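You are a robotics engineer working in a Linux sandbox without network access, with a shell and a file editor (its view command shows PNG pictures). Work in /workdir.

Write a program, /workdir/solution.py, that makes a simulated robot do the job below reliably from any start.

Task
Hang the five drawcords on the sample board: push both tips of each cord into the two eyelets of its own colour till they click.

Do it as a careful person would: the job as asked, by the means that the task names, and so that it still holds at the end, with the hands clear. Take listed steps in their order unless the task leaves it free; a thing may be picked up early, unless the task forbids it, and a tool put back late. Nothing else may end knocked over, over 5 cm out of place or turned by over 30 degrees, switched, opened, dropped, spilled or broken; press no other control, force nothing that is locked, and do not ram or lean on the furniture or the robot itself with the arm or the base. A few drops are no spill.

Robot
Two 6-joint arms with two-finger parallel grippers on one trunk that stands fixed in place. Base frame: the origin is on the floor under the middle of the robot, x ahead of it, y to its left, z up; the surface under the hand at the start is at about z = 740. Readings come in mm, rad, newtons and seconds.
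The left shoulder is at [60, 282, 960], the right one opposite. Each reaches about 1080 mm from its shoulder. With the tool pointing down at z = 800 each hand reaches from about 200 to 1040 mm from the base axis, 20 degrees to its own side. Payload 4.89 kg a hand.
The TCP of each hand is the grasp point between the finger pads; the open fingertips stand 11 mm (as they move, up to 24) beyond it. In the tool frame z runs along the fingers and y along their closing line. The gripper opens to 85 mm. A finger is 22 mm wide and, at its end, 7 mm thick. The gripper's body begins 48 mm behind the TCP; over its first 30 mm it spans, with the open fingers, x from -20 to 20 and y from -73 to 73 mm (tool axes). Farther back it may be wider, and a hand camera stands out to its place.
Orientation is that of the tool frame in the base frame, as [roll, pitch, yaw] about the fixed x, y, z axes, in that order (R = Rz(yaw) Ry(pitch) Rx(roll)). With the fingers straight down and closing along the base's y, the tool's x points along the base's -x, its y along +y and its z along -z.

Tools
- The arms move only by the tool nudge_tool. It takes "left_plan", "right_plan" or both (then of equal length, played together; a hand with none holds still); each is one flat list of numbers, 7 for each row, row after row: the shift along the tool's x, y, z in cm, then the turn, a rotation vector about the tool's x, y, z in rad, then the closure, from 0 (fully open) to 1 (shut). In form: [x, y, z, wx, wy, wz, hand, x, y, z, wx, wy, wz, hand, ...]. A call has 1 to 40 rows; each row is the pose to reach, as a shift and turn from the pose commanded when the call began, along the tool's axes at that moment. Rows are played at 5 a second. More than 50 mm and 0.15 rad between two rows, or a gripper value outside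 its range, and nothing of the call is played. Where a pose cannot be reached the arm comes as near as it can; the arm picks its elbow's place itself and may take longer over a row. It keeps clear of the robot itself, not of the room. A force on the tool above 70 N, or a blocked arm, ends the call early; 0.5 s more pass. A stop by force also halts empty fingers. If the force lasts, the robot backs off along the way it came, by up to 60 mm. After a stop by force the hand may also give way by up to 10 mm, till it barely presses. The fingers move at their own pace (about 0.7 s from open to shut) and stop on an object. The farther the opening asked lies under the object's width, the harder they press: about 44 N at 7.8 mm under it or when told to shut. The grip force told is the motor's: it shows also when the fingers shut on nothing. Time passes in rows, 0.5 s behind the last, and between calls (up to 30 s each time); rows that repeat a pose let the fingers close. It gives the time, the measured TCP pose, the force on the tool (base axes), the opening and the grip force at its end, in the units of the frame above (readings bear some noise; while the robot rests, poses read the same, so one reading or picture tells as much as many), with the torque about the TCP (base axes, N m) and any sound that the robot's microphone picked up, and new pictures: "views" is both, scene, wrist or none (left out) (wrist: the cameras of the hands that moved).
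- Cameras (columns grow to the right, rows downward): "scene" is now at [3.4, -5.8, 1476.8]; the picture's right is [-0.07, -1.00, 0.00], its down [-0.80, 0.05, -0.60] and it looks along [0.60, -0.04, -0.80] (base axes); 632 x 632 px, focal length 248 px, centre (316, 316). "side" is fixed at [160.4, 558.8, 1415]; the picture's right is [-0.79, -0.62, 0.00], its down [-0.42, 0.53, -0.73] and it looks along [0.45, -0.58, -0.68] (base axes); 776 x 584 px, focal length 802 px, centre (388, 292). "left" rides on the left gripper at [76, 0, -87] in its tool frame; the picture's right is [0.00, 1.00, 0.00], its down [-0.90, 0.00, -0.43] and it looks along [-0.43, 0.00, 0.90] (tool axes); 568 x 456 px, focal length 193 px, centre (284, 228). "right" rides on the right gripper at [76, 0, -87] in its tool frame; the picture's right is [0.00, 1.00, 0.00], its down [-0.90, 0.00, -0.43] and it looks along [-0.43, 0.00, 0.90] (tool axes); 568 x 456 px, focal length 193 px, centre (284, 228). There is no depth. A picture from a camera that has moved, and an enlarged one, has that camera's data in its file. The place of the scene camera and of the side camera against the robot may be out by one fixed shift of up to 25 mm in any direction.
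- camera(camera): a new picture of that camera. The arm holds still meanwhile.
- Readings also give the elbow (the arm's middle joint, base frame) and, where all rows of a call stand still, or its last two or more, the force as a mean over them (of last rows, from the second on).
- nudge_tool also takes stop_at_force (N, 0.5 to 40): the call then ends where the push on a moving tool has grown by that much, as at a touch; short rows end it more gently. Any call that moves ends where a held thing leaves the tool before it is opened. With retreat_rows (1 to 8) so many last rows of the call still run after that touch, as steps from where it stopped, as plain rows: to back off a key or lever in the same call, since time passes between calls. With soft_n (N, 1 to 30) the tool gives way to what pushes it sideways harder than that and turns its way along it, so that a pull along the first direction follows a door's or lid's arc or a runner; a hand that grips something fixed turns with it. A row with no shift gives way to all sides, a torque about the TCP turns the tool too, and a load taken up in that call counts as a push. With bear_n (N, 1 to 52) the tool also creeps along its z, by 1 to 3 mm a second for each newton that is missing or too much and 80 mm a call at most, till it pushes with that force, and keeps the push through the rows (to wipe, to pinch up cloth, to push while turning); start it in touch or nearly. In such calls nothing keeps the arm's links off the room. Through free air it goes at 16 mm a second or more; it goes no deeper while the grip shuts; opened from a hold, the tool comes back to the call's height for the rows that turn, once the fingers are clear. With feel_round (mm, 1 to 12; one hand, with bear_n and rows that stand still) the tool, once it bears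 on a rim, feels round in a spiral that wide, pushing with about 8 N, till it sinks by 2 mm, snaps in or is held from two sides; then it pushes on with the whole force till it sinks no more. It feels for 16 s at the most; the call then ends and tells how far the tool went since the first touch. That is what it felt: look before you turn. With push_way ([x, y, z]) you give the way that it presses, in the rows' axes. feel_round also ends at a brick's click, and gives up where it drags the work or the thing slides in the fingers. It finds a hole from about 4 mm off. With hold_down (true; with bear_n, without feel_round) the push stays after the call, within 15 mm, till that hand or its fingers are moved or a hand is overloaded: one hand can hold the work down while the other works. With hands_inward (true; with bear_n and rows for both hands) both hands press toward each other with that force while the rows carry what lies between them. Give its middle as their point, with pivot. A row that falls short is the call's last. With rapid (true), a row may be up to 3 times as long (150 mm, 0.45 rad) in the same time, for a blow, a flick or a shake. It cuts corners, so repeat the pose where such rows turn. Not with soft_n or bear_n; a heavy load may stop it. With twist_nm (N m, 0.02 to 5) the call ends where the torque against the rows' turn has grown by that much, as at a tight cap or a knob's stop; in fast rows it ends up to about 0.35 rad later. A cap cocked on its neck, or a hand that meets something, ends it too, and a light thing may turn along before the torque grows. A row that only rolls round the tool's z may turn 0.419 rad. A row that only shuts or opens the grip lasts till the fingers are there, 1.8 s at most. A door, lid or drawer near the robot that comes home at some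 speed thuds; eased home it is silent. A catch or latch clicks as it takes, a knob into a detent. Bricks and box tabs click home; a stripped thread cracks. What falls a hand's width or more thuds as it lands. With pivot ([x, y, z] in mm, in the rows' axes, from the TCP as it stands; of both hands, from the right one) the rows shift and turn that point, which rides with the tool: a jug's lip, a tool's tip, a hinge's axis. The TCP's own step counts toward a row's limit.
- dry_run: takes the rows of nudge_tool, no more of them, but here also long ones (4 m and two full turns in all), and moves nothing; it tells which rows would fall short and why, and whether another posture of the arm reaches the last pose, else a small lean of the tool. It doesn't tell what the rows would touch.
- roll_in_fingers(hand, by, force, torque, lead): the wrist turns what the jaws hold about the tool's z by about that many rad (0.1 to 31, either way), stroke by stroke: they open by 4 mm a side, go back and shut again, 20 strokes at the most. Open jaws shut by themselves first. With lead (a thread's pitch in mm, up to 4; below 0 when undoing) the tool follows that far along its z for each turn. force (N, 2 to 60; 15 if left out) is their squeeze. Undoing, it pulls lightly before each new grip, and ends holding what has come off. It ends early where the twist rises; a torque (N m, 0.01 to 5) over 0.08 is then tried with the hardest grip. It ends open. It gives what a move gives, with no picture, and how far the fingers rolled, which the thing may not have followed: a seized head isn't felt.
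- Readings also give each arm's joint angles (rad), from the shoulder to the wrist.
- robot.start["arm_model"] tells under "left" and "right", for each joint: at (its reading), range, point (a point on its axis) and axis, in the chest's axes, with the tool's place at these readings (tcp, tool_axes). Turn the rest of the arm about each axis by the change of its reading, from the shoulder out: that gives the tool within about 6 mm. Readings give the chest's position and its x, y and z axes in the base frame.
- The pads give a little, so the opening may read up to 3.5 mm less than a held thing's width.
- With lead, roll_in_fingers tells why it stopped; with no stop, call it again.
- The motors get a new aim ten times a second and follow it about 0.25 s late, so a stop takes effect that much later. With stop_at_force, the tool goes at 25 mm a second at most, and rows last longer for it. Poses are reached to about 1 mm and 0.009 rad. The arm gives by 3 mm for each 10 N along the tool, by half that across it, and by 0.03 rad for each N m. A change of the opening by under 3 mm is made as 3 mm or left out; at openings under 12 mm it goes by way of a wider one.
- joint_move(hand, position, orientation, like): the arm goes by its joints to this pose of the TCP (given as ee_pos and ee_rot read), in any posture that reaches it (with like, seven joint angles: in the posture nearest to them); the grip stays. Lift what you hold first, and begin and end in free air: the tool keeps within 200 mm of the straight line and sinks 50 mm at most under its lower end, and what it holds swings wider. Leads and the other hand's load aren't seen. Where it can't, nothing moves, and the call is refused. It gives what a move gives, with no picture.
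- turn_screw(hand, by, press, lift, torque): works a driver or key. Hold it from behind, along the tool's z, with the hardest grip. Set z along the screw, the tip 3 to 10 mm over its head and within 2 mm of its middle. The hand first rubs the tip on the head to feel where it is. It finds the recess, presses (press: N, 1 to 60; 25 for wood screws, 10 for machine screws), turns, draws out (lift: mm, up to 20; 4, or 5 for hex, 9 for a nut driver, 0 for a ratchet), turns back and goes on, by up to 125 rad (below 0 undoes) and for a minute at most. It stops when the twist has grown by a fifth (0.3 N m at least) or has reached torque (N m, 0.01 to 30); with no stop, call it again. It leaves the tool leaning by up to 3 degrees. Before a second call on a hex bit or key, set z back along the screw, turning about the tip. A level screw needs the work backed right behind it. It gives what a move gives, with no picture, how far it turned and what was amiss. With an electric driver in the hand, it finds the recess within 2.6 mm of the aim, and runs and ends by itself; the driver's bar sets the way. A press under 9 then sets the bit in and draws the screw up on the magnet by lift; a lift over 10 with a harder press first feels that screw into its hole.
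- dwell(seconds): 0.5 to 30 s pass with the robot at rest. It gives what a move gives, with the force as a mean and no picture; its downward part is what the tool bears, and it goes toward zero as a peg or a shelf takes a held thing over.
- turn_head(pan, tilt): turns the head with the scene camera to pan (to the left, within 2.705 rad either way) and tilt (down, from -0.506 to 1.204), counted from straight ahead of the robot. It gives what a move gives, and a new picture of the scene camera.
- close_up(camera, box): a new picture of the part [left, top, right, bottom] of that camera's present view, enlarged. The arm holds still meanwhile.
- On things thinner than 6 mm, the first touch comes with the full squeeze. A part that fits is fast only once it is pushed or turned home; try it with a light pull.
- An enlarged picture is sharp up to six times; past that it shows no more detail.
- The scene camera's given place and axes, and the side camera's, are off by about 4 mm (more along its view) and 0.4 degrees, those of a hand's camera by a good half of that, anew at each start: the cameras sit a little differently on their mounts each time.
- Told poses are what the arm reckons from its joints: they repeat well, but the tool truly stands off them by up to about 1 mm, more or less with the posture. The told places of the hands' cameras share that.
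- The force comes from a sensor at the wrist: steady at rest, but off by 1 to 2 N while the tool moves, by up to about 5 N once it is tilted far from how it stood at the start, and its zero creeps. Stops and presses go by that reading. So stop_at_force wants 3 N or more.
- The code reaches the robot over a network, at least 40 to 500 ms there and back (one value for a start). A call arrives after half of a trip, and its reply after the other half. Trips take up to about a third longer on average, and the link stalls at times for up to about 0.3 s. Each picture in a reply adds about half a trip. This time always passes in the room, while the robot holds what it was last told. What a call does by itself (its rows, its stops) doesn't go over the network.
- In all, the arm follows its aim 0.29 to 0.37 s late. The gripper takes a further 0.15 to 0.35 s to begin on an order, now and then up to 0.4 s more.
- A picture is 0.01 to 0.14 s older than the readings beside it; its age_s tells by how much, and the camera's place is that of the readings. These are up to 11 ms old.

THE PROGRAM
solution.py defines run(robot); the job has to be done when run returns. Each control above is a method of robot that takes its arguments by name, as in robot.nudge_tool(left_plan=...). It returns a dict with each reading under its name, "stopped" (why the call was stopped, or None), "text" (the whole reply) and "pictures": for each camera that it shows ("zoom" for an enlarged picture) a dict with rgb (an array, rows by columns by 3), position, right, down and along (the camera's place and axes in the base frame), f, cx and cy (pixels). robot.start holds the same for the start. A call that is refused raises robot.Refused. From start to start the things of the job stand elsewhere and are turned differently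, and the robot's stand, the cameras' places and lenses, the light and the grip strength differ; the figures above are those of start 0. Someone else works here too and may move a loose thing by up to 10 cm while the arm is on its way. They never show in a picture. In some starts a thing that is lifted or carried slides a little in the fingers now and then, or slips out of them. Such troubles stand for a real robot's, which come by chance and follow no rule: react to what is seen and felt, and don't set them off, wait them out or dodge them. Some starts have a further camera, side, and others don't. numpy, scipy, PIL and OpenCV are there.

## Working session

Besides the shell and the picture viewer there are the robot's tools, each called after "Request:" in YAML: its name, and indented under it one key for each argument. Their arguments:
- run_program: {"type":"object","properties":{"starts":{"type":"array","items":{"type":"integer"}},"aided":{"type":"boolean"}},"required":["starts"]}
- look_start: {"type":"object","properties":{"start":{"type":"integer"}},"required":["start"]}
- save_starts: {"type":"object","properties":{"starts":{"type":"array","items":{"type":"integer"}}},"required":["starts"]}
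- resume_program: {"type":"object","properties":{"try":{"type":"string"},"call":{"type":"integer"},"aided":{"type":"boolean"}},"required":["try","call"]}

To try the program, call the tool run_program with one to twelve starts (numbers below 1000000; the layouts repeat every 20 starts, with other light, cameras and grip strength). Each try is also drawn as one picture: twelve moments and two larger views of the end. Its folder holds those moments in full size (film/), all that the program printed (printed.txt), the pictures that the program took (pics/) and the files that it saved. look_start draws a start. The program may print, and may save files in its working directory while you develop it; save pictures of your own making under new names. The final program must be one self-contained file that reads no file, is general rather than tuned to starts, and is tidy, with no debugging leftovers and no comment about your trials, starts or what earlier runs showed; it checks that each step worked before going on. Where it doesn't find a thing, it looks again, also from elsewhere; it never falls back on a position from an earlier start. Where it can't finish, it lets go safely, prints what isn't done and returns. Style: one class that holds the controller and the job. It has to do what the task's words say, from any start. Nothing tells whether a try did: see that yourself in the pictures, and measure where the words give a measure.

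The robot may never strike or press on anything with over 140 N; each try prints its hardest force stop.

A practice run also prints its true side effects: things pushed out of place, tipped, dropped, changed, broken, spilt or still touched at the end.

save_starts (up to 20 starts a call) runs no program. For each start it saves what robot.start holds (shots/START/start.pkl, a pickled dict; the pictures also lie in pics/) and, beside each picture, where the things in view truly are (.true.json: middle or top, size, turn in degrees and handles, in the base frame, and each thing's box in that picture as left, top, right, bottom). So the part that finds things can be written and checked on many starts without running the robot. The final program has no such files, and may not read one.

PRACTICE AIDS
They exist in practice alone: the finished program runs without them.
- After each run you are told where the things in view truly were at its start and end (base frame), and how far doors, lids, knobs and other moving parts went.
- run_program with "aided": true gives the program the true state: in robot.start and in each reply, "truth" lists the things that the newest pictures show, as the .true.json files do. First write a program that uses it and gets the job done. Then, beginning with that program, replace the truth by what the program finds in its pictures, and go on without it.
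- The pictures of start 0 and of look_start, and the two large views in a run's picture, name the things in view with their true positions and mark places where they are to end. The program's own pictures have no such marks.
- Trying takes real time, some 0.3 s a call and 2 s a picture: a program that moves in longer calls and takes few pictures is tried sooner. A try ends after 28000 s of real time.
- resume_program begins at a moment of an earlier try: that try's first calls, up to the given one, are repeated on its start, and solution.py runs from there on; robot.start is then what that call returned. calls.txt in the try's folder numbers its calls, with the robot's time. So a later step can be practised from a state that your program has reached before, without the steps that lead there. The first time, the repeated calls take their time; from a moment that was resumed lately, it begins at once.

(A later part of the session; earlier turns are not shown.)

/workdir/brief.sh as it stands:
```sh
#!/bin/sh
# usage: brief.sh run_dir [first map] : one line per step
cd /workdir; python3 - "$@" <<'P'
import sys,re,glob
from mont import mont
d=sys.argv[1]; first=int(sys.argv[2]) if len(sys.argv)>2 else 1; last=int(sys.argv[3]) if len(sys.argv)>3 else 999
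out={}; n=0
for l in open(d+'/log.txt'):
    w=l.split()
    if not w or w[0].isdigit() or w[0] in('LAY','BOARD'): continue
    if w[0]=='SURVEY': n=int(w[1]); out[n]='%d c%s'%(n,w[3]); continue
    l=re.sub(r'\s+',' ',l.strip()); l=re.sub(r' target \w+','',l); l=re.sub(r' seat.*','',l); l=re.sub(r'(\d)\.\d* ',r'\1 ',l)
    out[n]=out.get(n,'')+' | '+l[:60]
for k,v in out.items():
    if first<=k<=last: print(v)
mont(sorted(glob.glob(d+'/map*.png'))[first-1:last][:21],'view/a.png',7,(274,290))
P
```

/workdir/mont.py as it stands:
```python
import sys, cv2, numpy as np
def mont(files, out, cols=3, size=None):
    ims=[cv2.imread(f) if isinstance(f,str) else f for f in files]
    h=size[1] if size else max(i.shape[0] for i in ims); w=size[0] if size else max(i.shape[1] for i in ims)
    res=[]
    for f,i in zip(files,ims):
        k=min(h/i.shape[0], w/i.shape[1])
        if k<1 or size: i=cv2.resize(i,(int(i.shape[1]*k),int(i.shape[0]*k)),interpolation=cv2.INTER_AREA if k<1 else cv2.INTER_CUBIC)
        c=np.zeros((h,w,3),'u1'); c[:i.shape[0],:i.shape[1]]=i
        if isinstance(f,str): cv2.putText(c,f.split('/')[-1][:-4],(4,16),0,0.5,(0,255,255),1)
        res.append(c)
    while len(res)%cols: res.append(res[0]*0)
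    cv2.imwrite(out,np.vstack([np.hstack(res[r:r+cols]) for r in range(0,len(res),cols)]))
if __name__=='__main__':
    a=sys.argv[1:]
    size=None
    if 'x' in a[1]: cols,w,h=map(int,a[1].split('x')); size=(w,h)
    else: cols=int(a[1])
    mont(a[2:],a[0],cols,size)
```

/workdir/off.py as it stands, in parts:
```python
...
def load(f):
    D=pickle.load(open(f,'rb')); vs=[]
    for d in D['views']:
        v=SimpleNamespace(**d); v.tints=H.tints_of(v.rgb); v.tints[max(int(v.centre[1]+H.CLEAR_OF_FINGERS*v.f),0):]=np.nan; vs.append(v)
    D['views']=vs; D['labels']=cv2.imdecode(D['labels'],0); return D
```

View /workdir/view/a.png

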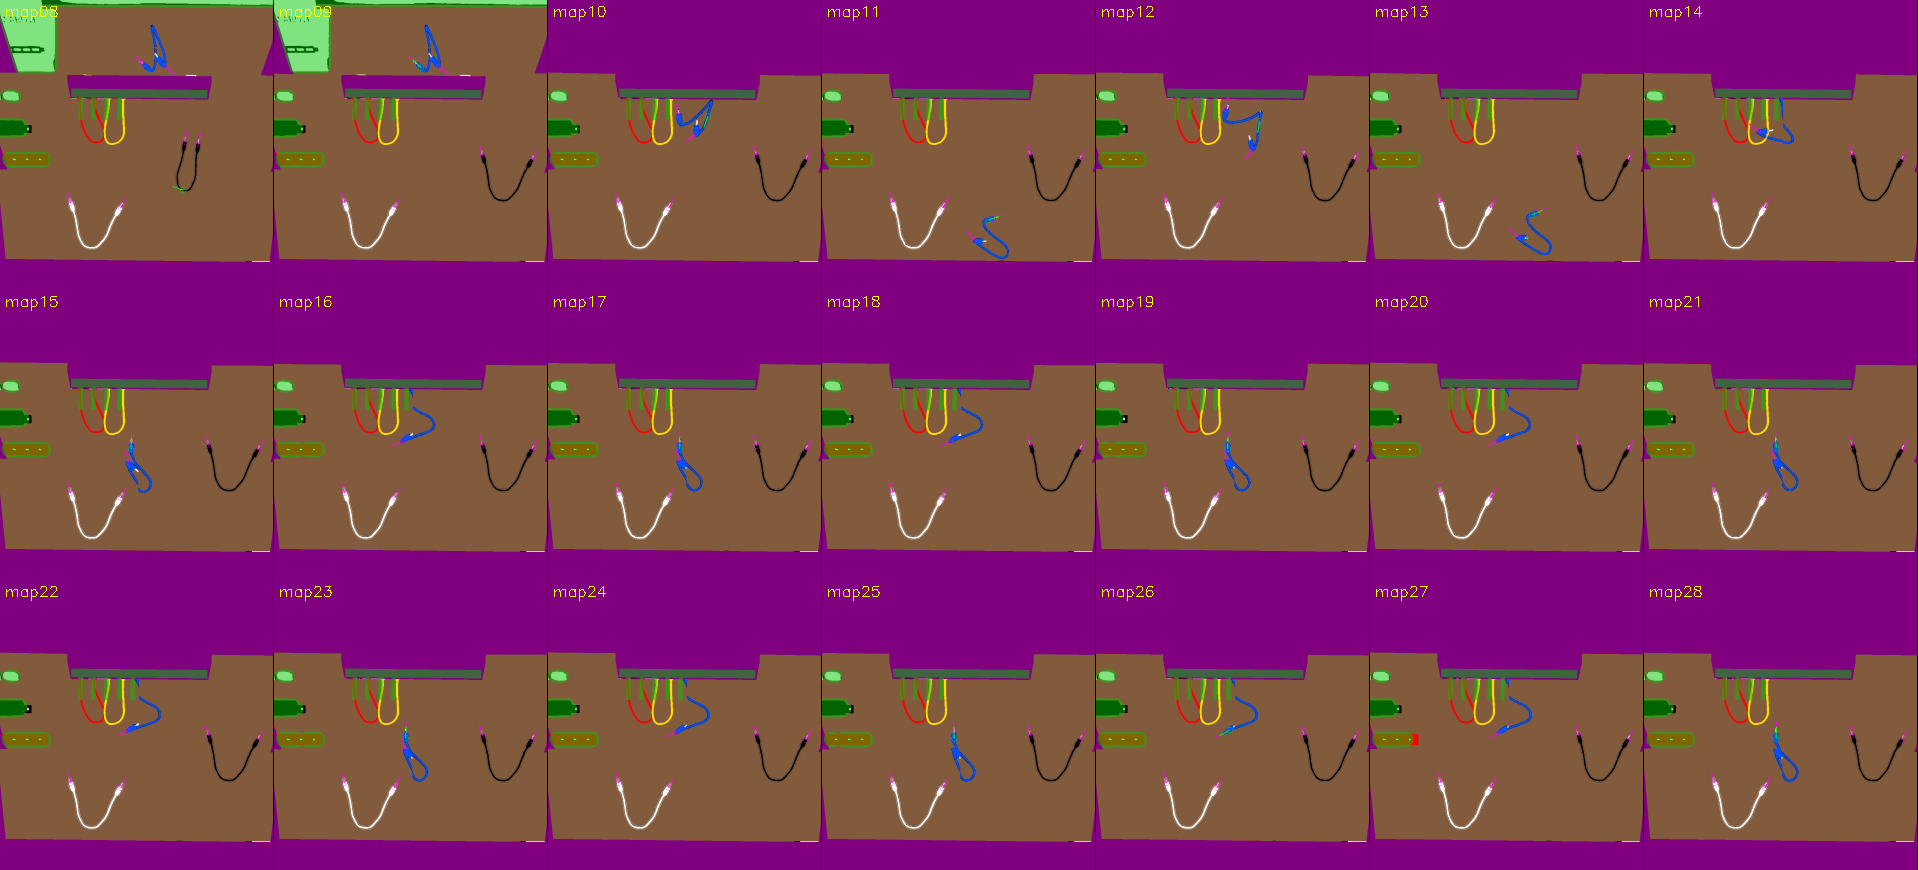

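```bash
cd /workdir; grep -A7 "DRAW" runs/017_start11/log.txt | cut -c1-260 | sed -E 's/\(right hand\): the force on the tool changed by as muc/FORCE/; s/ +/ /g'; grep -h -B1 "fell short" runs/017_start*/log.txt | cut -c1-150; ./brief.sh runs/017_start35 9 22
```

```text
 DRAW right 4
 190 293.2 r 1 [726.1 10.6 810.6 -0.01 0. -0.01] err [ 0.3 -0.9 0.5] F [0.1, -0.4, 0.3] w 21.1 
 191 295.3 r 7 [698. 11.6 799.7 -0.01 0. 0. ] err [-0.49 0.31 -0.5 ] F [0.9, -0.6, 0.5] w 21.1 ['heard: pop']
 192 296.6 r 1 [698. 11.8 799.9 -0.01 0. 0. ] err [0. 0.2 0.2] F [0.7, -0.4, 0.1] w 6.7 
 193 300.1 r 10 [645.7 -1.7 767.7 0.51 -0. 0. ] err [5.36 1.41 3.5 ] F [-0.4, -0.7, 1.9] w 6.7 {'stop_at_force': 5.0} 10 (right hand): the force on the tool changed by as mu 
 194 301.4 r 1 [646.7 -1.6 767.9 0.51 -0. 0. ] err [1. 0.1 0.2] F [0.3, -0.5, 0.9] w 20.7 
 195 302.9 r 4 [646.4 -1.9 879.8 0.51 0. -0. ] err [-0.3 -0.3 -0.2] F [-0.2, -0.4, 0.4] w 20.7 
 196 305.2 l 8 [ 602. 162.1 1119.2 -0.01 0.25 -0. ] err [-0.03 -0.19 -0.8 ] F [-0.3, -1.2, 0.4] w 21.1 
--
 DRAW right 4
 229 369.6 r 1 [725.6 11.6 810.7 -0.01 0. -0. ] err [0.2 0. 0.5] F [0.3, -0.9, 1.2] w 21.1 
 230 371.7 r 7 [698.2 10.5 800.7 -0.01 -0. -0. ] err [-0.29 -0.79 0.1 ] F [0.4, -0.8, 0.5] w 21.1 ['heard: pop']
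 231 373.0 r 1 [698.3 10.6 800.9 -0.02 -0. -0. ] err [0.1 0.1 0.2] F [0.2, -0.8, 0.6] w 6.7 
 232 376.5 r 10 [639.7 -3. 764.4 0.56 -0. -0. ] err [-0.64 0.11 -0.2 ] F [0.1, -0.2, 0.4] w 6.7 {'stop_at_force': 5.0} 
 233 387.2 r 36 [ 429.7 -136.1 764.7 0.56 -0. 0. ] err [ 0.74 -0.15 0.1 ] F [0.4, 0.1, 0.4] w 6.7 {'stop_at_force': 5.0} 
 234 388.7 r 1 [ 429.7 -136.2 764.6 0.56 0. 0. ] err [ 0. -0.1 -0.1] F [0.3, -0.2, 0.5] w 20.7 
 235 390.2 r 4 [ 429.7 -136.1 879.6 0.56 0. 0. ] err [ 0. 0.1 -0.4] F [0.0, -0.5, 0.5] w 20.7 
--
 DRAW right 4
 269 456.1 r 1 [724.3 11.7 811. -0.01 -0. -0. ] err [-0.1 0.3 0.7] F [0.6, -0.7, 0.9] w 21.1 
 270 458.1 r 7 [700. 10.3 800.8 -0. -0. -0. ] err [ 1.51 -0.99 0. ] F [2.8, -1.0, 0.4] w 21.1 
 271 459.6 r 1 [698.4 11.4 800.3 -0. -0. -0. ] err [-1.6 1.1 -0.5] F [-2.1, 0.6, 0.4] w 4.4 
 272 460.8 r 10 [697.1 9.8 800.1 0.04 -0. 0. ] err [56.76 12.91 35.3 ] F [2.3, 0.1, 0.3] w 4.1 {'stop_at_force': 5.0} 2 FORCE 
 273 462.1 r 1 [697. 10. 799.1 0.05 -0. 0. ] err [-0.1 0.2 -1. ] F [0.2, -0.4, 0.6] w 20.7 
 274 463.4 r 3 [696.8 9.6 880.1 0.05 -0. 0. ] err [-0.2 -0.4 0.1] F [0.2, 0.3, 0.7] w 20.7 
 275 466.5 l 8 [ 601.1 162.7 1120. -0.01 0.25 -0. ] err [-0.93 0.41 0. ] F [-0.8, -0.2, -0.2] w 21.1 
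  PLUG right 6 False t 69.5 seat [-14.35  -1.32  -7.7   -0.01  -0.37   0.01]
  SETBACK a hand fell short of where it was sent
--
  PLUG right 4 False t 60.8 seat [-9.83 -8.43 -3.7  -0.   -0.16  0.  ]
  SETBACK a hand fell short of where it was sent
--
  PLUG right 4 False t 61.8 seat [-12.83  -0.93   3.7    0.    -0.16   0.  ]
  SETBACK a hand fell short of where it was sent
--
  PLUG right 4 False t 61.6 seat [-11.43  -0.63  -0.8    0.    -0.16   0.  ]
  SETBACK a hand fell short of where it was sent
--
  PLUG right 7 False t 31.3 seat [-9.85 -6.98  0.1  -0.   -0.17  0.  ]
  SETBACK a hand fell short of where it was sent
--
  PLUG right 6 False t 39.7 seat [-12.37  -5.58  -1.     0.    -0.27   0.  ]
  SETBACK a hand fell short of where it was sent
9 c180 | PICK right black [ 491 -182 0.87] pinch
10 c200 | PICK right white [ 908 -125 -0.17] pinch
11 c217 | PICK right white [294 26 0.89] tip | PLUG right 7 True t 26.8
12 c249 | UNPLUG right 7
13 c263 | PICK right black [ 233 -128 1.57] pinch
14 c280 | PICK left white [480 6 1.22] pinch
15 c297 | PICK right white [ 310 -192 0.91] tip | PLUG right 6 True t 27.2 | DRAW right 6
16 c331 | FREE white 6 [-191 132.] 103 | PICK right white [503 47 1 ] tip | PLUG right 7 False t 62.3 | SETBACK the tip did not click into its eyelet
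17 c378 | FREE white 6 [-171 130.] 109 | PICK right white [524 45 1 ] tip | PLUG right 7 False t 65.5 | SETBACK the tip did not click into its eyelet
18 c427 | FREE white 6 [-162 127.] 109 | PICK right white [533 43 1.91] tip | PLUG right 7 False t 31.3 | SETBACK a hand fell short of where it was sent
19 c460 | FREE white 6 [-155 125.] 107 | UNPLUG right 6
20 c474 | PICK right white [389 -14 1.57] pinch
21 c491 | PICK right white [332 -77 0.02] tip | PLUG right 6 False t 61.9 | SETBACK the tip did not click into its eyelet
22 c539 | PICK right white [507 -65 -0.52] tip | PLUG right 6 False t 61.2 | SETBACK the tip did not click into its eyelet
```

View /workdir/view/a.png

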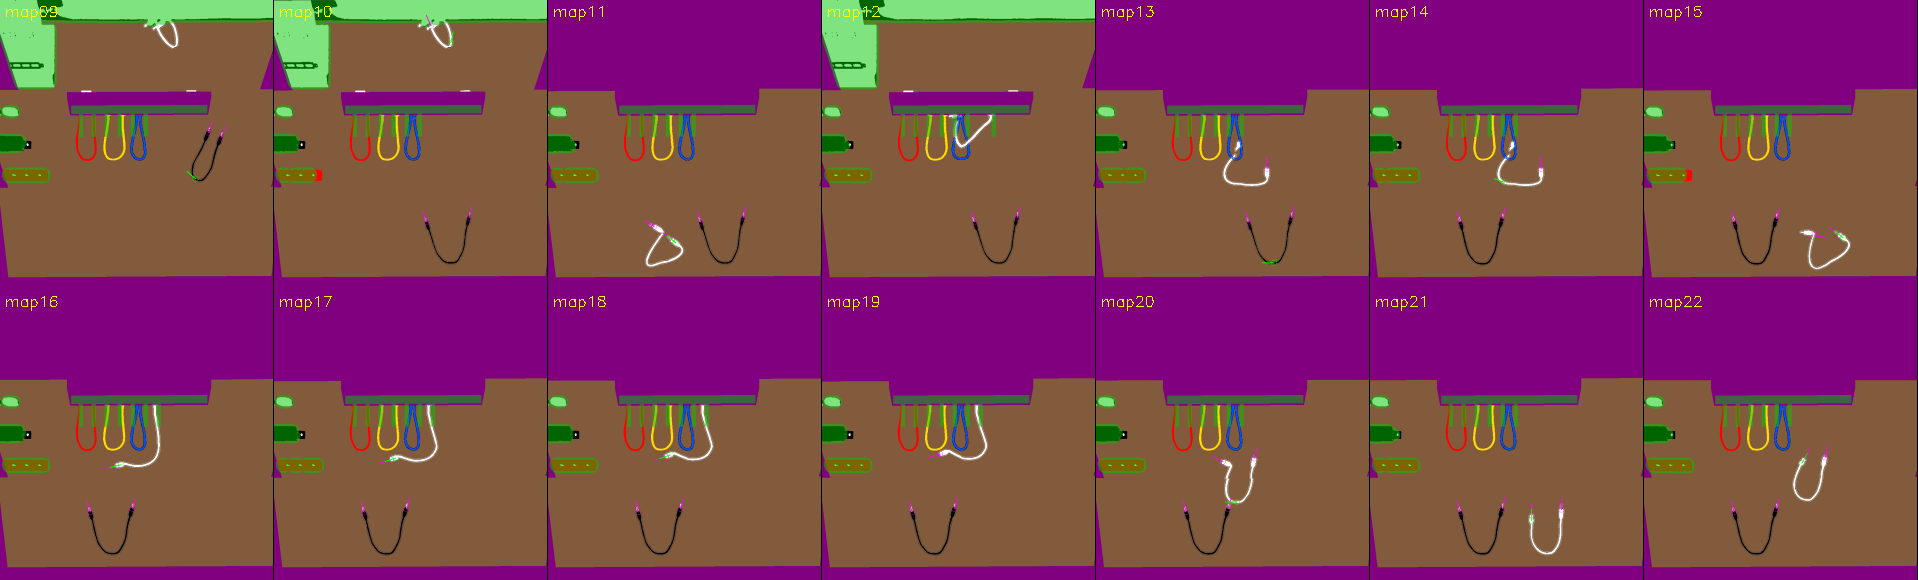

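```bash
cd /workdir; cat > closeups.py <<'E'
import sys,json,glob,numpy as np
from mont import mont
d=sys.argv[1]; lo,hi=int(sys.argv[2]),int(sys.argv[3]); fs=[]
for f in sorted(glob.glob(d+'/pics/*_zoom.json')):
    n=int(f.split('/')[-1][:3]); j=json.load(open(f))
    if lo<=n<=hi and 940<j['position'][2]<990: fs.append(f[:-4]+'png')
mont(fs[:15],'view/a.png',5,(380,310)); print(len(fs))
E
python3 closeups.py runs/017_start35 230 700; grep -A32 "PICK right white \[503" runs/017_start35/log.txt | cut -c1-200 | sed -E 's/\(right hand\): the force on the tool changed by as muc.*/FORCE/; s/ +/ /g; s/err \[[^]]*\]//' | tail -26
```

```text
17
 781 1460.2 r 1 [506.7 -74.7 765.1 -0. -0. 0. ]  F [-0.3, -0.2, 0.5] w 11.7 
 LAY [649.07 -69.05 810.6 0. 0. 0. ] 3.35
 782 1465.5 r 23 [ 376.1 -125.6 1010.1 0.01 0. 0. ]  F [0.1, -0.5, 0.2] w 11.7 
 783 1469.0 r 14 [648. -69.4 810. 0.01 0. 0. ]  F [-0.2, -0.5, 1.1] w 11.7 
 784 1470.1 r 2 [656.2 -68.6 811.7 0.01 -0.01 -0.01]  F [-0.5, 0.3, 0.2] w 11.7 
 785 1472.8 r 13 [673.2 -68.8 811.2 0.01 0.01 -0. ]  F [-0.2, -0.2, -0.5] w 11.7 {'stop_at_force': 22.0} 10 (right hand): the force on the tool changed by as mu 
 786 1475.1 r 7 [678.7 -68. 810.3 -0. 0.01 0. ]  F [-3.9, -0.2, 0.5] w 11.7 {'stop_at_force': 40.0} 7 FORCE
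 787 1476.4 r 3 [657.3 -69.1 810.9 -0. -0.01 0. ]  F [0.3, -0.1, -0.4] w 11.7 
 788 1485.5 r 3 [678.4 -75.7 817.5 0. -0. -0. ]  F [-9.0, 1.3, 1.7] w 11.7 {'bear_n': 8.0, 'feel_round': 4.0, 'push_way': [-1.0, 0.0, 0.0]} ['the right tool went since th
 789 1486.8 r 3 [660.1 -77. 817. 0. -0. -0. ]  F [0.4, -0.5, -0.5] w 11.7 
 790 1489.7 r 12 [678.6 -75.8 817.5 0. 0.01 -0. ]  F [-1.6, 0.2, -0.8] w 11.7 {'stop_at_force': 22.0} 11 (right hand): the force on the tool changed by as mu 
 791 1491.6 r 5 [678.7 -76.1 817.4 0.01 0.01 -0. ]  F [-3.7, -0.3, -0.7] w 11.7 {'stop_at_force': 40.0} 5 FORCE
 792 1492.9 r 3 [657.6 -76.3 817.3 0.01 -0.01 -0. ]  F [-0.2, -0.4, -0.6] w 11.7 
 793 1494.0 r 2 [651.6 -75.5 812.8 0.01 -0.16 0.01]  F [0.0, -0.6, 0.1] w 11.7 
 794 1497.1 r 13 [675.3 -76. 812. 0.01 -0.15 -0. ]  F [-1.7, -0.5, -1.0] w 11.7 {'stop_at_force': 22.0} 12 (right hand): the force on the tool changed by as mu 
 795 1499.1 r 5 [676.2 -75.9 812.6 0. -0.12 -0.01]  F [-6.0, -1.7, 2.7] w 11.7 {'stop_at_force': 40.0} 5 FORCE
 796 1500.5 r 3 [653.5 -76.1 812.2 0.01 -0.12 -0.01]  F [0.5, -0.9, -0.4] w 11.7 
 797 1501.6 r 2 [651.5 -76.1 809. 0. -0.26 -0. ]  F [-0.3, -0.6, -0.8] w 11.7 
 798 1504.8 r 13 [673.6 -75.3 808.1 0. -0.24 -0. ]  F [-1.0, -0.1, -0.8] w 11.7 {'stop_at_force': 22.0} 13 (right hand): the force on the tool changed by as mu 
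 799 1506.7 r 5 [673.9 -75.4 808.4 0. -0.23 0. ]  F [-6.3, -0.9, 2.3] w 11.7 {'stop_at_force': 40.0} 5 FORCE
 800 1508.0 r 3 [651.9 -75.8 807.4 0. -0.23 0. ]  F [0.4, -0.7, -0.6] w 11.7 
 801 1509.2 r 2 [648.5 -75.7 805. 0. -0.36 0. ]  F [0.0, -0.7, -1.0] w 11.7 
 802 1512.2 r 13 [671.3 -75.5 805.5 0.01 -0.35 0. ]  F [-1.5, -0.5, -1.4] w 11.7 {'stop_at_force': 22.0} 12 (right hand): the force on the tool changed by as mu 
 803 1514.2 r 5 [671.8 -75.3 805.8 0. -0.33 -0.01]  F [-4.8, -1.0, 1.3] w 11.7 {'stop_at_force': 40.0} 5 FORCE
 804 1515.5 r 3 [650.1 -75.6 805.6 0. -0.33 -0.01]  F [-0.2, -0.5, -0.8] w 11.7 
 805 1516.6 r 2 [647.5 -76.1 800.8 0.01 -0.46 0. ]  F [-0.2, -0.1, -0.8] w 11.7 
```

View /workdir/view/a.png

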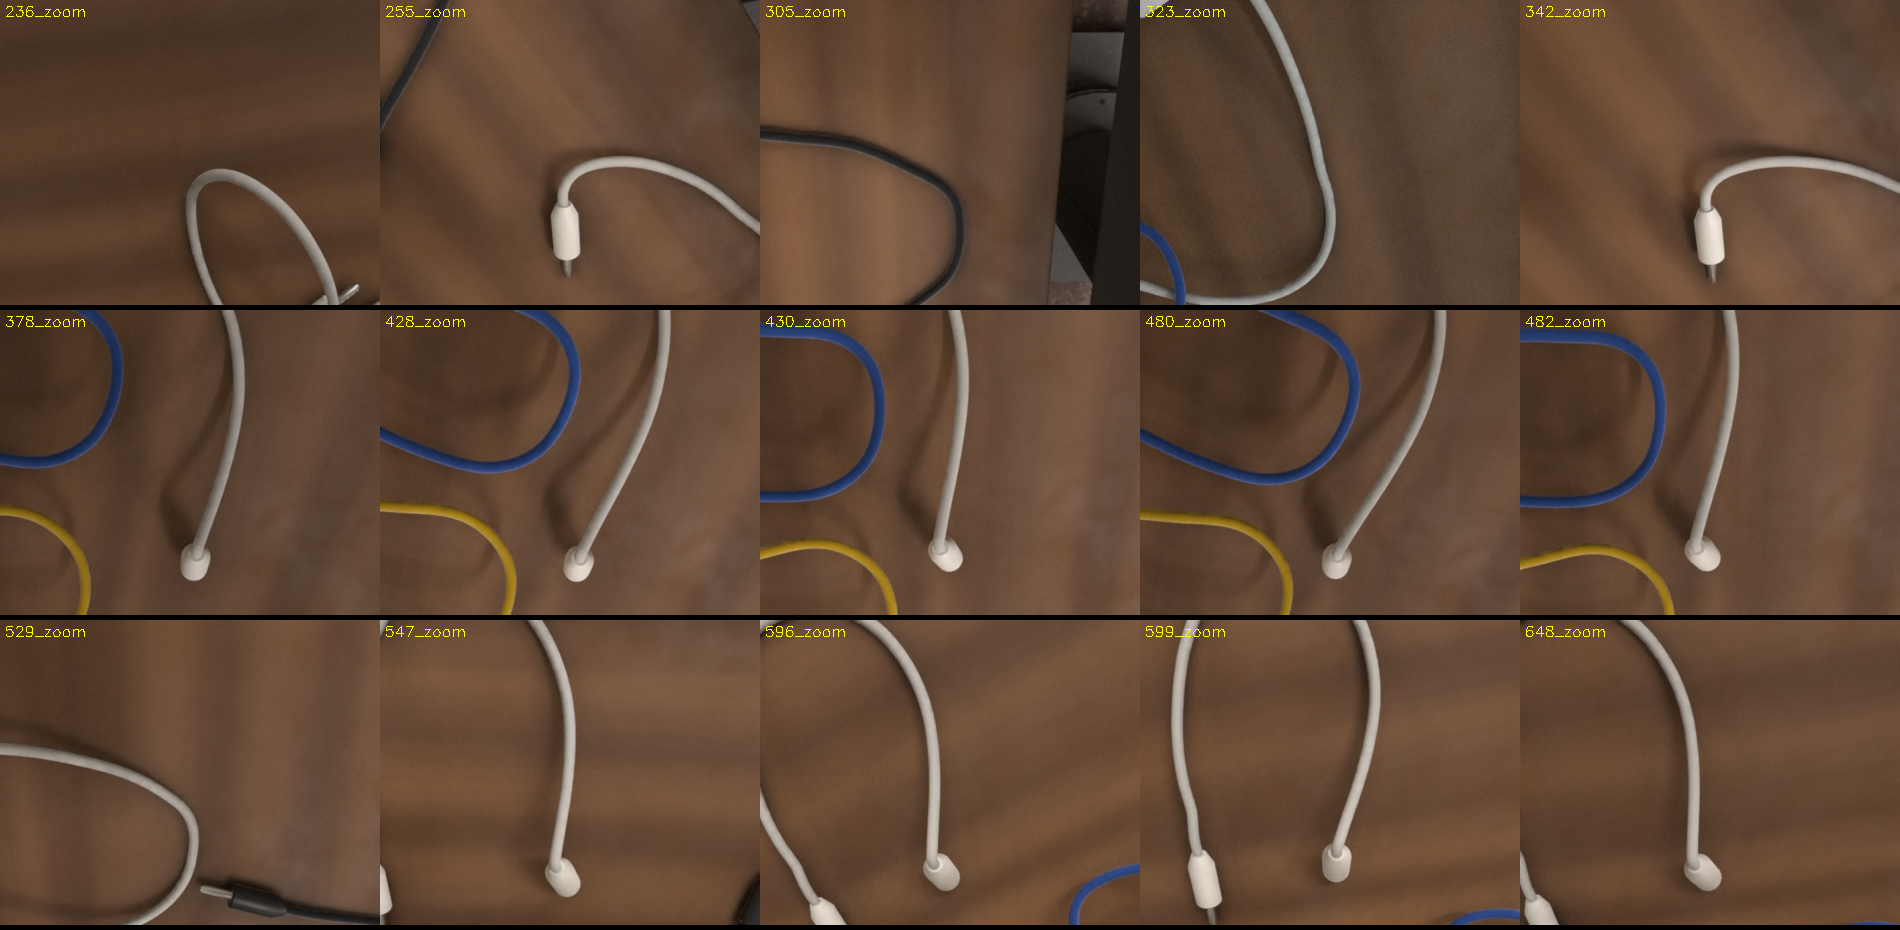

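```bash
cd /workdir; F='s/\((right|left) hand\): the force on the tool changed by as mu.*/FORCE/; s/ +/ /g; s/.push_way.*\}//'; grep -B7 -m1 "fell short" runs/017_start35/log.txt | cut -c1-260 | sed -E "$F"; grep -B5 -A1 "slipped" runs/017_start31/log.txt | cut -c1-230 | sed -E "$F"; grep -c PICK runs/017_start31/log.txt; grep -h "PLUG" runs/017_start31/log.txt | cut -c1-80 | head -12; grep -h -o "heard[^']*" runs/017*/log.txt | cut -c1-60| sort | uniq -c
```

```text
 444 799.5 r 5 [ 678.9 -115.7 816.9 0. 0.01 0. ] err [-14.35 -0.4 -0.11] F [-3.6, -0.3, -0.4] w 11.7 {'stop_at_force': 40.0} 5 FORCE
 445 800.8 r 3 [ 657.3 -115.5 816.6 0.01 -0. 0. ] err [ 0.94 0.3 -0.3 ] F [0.9, 0.4, 0.4] w 11.7 
 446 801.9 r 2 [ 652.7 -116.1 812.1 0. -0.15 0.01] err [ 0.05 -0.61 0.19] F [0.7, 0.0, 0.2] w 11.7 
 447 805.0 r 13 [ 675.4 -115.6 812.3 0. -0.15 -0.01] err [-14.25 -0.28 0.39] F [-4.0, 0.0, -0.4] w 11.7 {'stop_at_force': 22.0} 12 FORCE
 448 806.7 r 5 [ 675.8 -115.3 812.5 0. -0.13 -0. ] err [-13.85 0.02 0.59] F [-41.4, -5.4, 8.3] w 11.7 {'stop_at_force': 40.0} 
 449 808.1 r 3 [ 667.4 -115.9 810.8 0. -0.17 0. ] err [14.09 -0.5 -1.7 ] F [0.6, 0.3, 0.1] w 11.7 
 PLUG right 7 False t 31.3 seat [-9.85 -6.98 0.1 -0. -0.17 0. ]
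 SETBACK a hand fell short of where it was sent
 UNPLUG right 7
 58 108.2 l 8 [ 470.6 329.2 1118.8 0.01 -0.01 -0.01] err [ 0.6 -0.8 -1.2] F [0.0, -0.4, -0.4] w 21.1 
 58 108.2 r 8 [ 725.5 -107. 845.6 -0.01 -0. 0.01] err [ 1.14 1.17 -0.4 ] F [0.1, 0.1, -0.3] w 21.5 
 59 111.6 r 12 [ 724.6 -109.3 811.4 -0. -0. -0. ] err [ 0.24 -1.13 0.4 ] F [0.3, -0.4, -0.2] w 21.5 {'stop_at_force': 5.0} 
 60 113.3 r 1 [ 724.6 -109.3 811.3 -0. -0. -0. ] err [ 0. 0. -0.1] F [0.5, 0.2, -0.5] w 0.0 
 SETBACK the cord slipped out of the fingers
 61 114.6 l 1 [ 470.5 329.4 1118.8 0. -0. -0. ] err [0. 0. 0.] F [-0.1, -0.7, -0.3] w 21.1 
--
 UNPLUG right 7
 111 204.8 l 8 [ 469.7 329.5 1119.1 0. -0.01 -0. ] err [-0.3 -0.5 -0.9] F [-0.2, 0.1, 0.1] w 21.1 
 111 204.8 r 8 [ 725.5 -107.6 845.3 -0.01 0. -0. ] err [ 1.14 0.57 -0.7 ] F [0.0, -0.5, -0.1] w 20.7 
 112 208.2 r 12 [ 724.1 -107.7 811.9 -0.01 -0. -0. ] err [-0.26 0.47 0.9 ] F [0.3, 0.6, 0.1] w 20.7 {'stop_at_force': 5.0} 
 113 209.9 r 1 [ 724.3 -107.7 812. -0.01 -0. -0. ] err [0.2 0. 0.1] F [0.6, 0.4, 0.4] w 0.0 
 SETBACK the cord slipped out of the fingers
 114 211.2 l 1 [ 470.1 329.4 1119.1 -0. -0.01 -0. ] err [0. 0. 0.] F [-0.2, 0.0, 0.6] w 21.1 
--
 UNPLUG right 7
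 471 1016.1 l 9 [ 469.4 329.5 1120. 0. -0. -0. ] err [-0.6 -0.5 0. ] F [1.4, 0.2, 0.3] w 21.1 
 471 1016.1 r 9 [ 726.2 -108.2 846.9 0. -0.01 -0. ] err [ 1.84 -0.03 0.9 ] F [0.9, 0.8, 0.5] w 21.1 
 472 1019.6 r 12 [ 724. -108.2 811.1 -0.01 0. 0. ] err [-0.36 -0.03 0.1 ] F [-0.5, 0.1, -0.2] w 21.1 {'stop_at_force': 5.0} 
 473 1021.2 r 1 [ 723.9 -108.3 811.1 -0.01 0. 0. ] err [-0.1 -0.1 0. ] F [-0.3, 0.3, -0.4] w 0.0 
 SETBACK the cord slipped out of the fingers
 474 1022.5 l 1 [ 469.5 329.5 1120.1 0. -0. -0. ] err [0. 0. 0.] F [1.7, 0.3, 0.2] w 21.1 
24
  UNPLUG right 7
  PLUG left 0 True t 4.2 seat [-0.3   0.47  0.    0.    0.    0.01]
  UNPLUG left 0
  UNPLUG right 7
  PLUG left 0 True t 4.2 seat [-1.2   0.57 -0.4   0.    0.    0.  ]
  PLUG left 1 True t 4.4 seat [ 0.39  0.67 -0.6   0.01  0.    0.  ]
  PLUG left 2 True t 4.4 seat [-0.62  0.57 -0.6   0.    0.01  0.  ]
  PLUG left 3 True t 4.5 seat [ 1.28  0.37 -0.5   0.01  0.    0.01]
  PLUG right 4 True t 4.6 seat [ 0.77  0.67 -0.3   0.    0.01  0.  ]
  PLUG right 4 True t 4.6 seat [ 0.47  0.57 -0.2   0.    0.01  0.  ]
  PLUG right 4 True t 4.6 seat [-0.43  0.77 -0.7   0.    0.   -0.  ]
  UNPLUG right 4
     17 heard: pop
     39 heard: snap
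```

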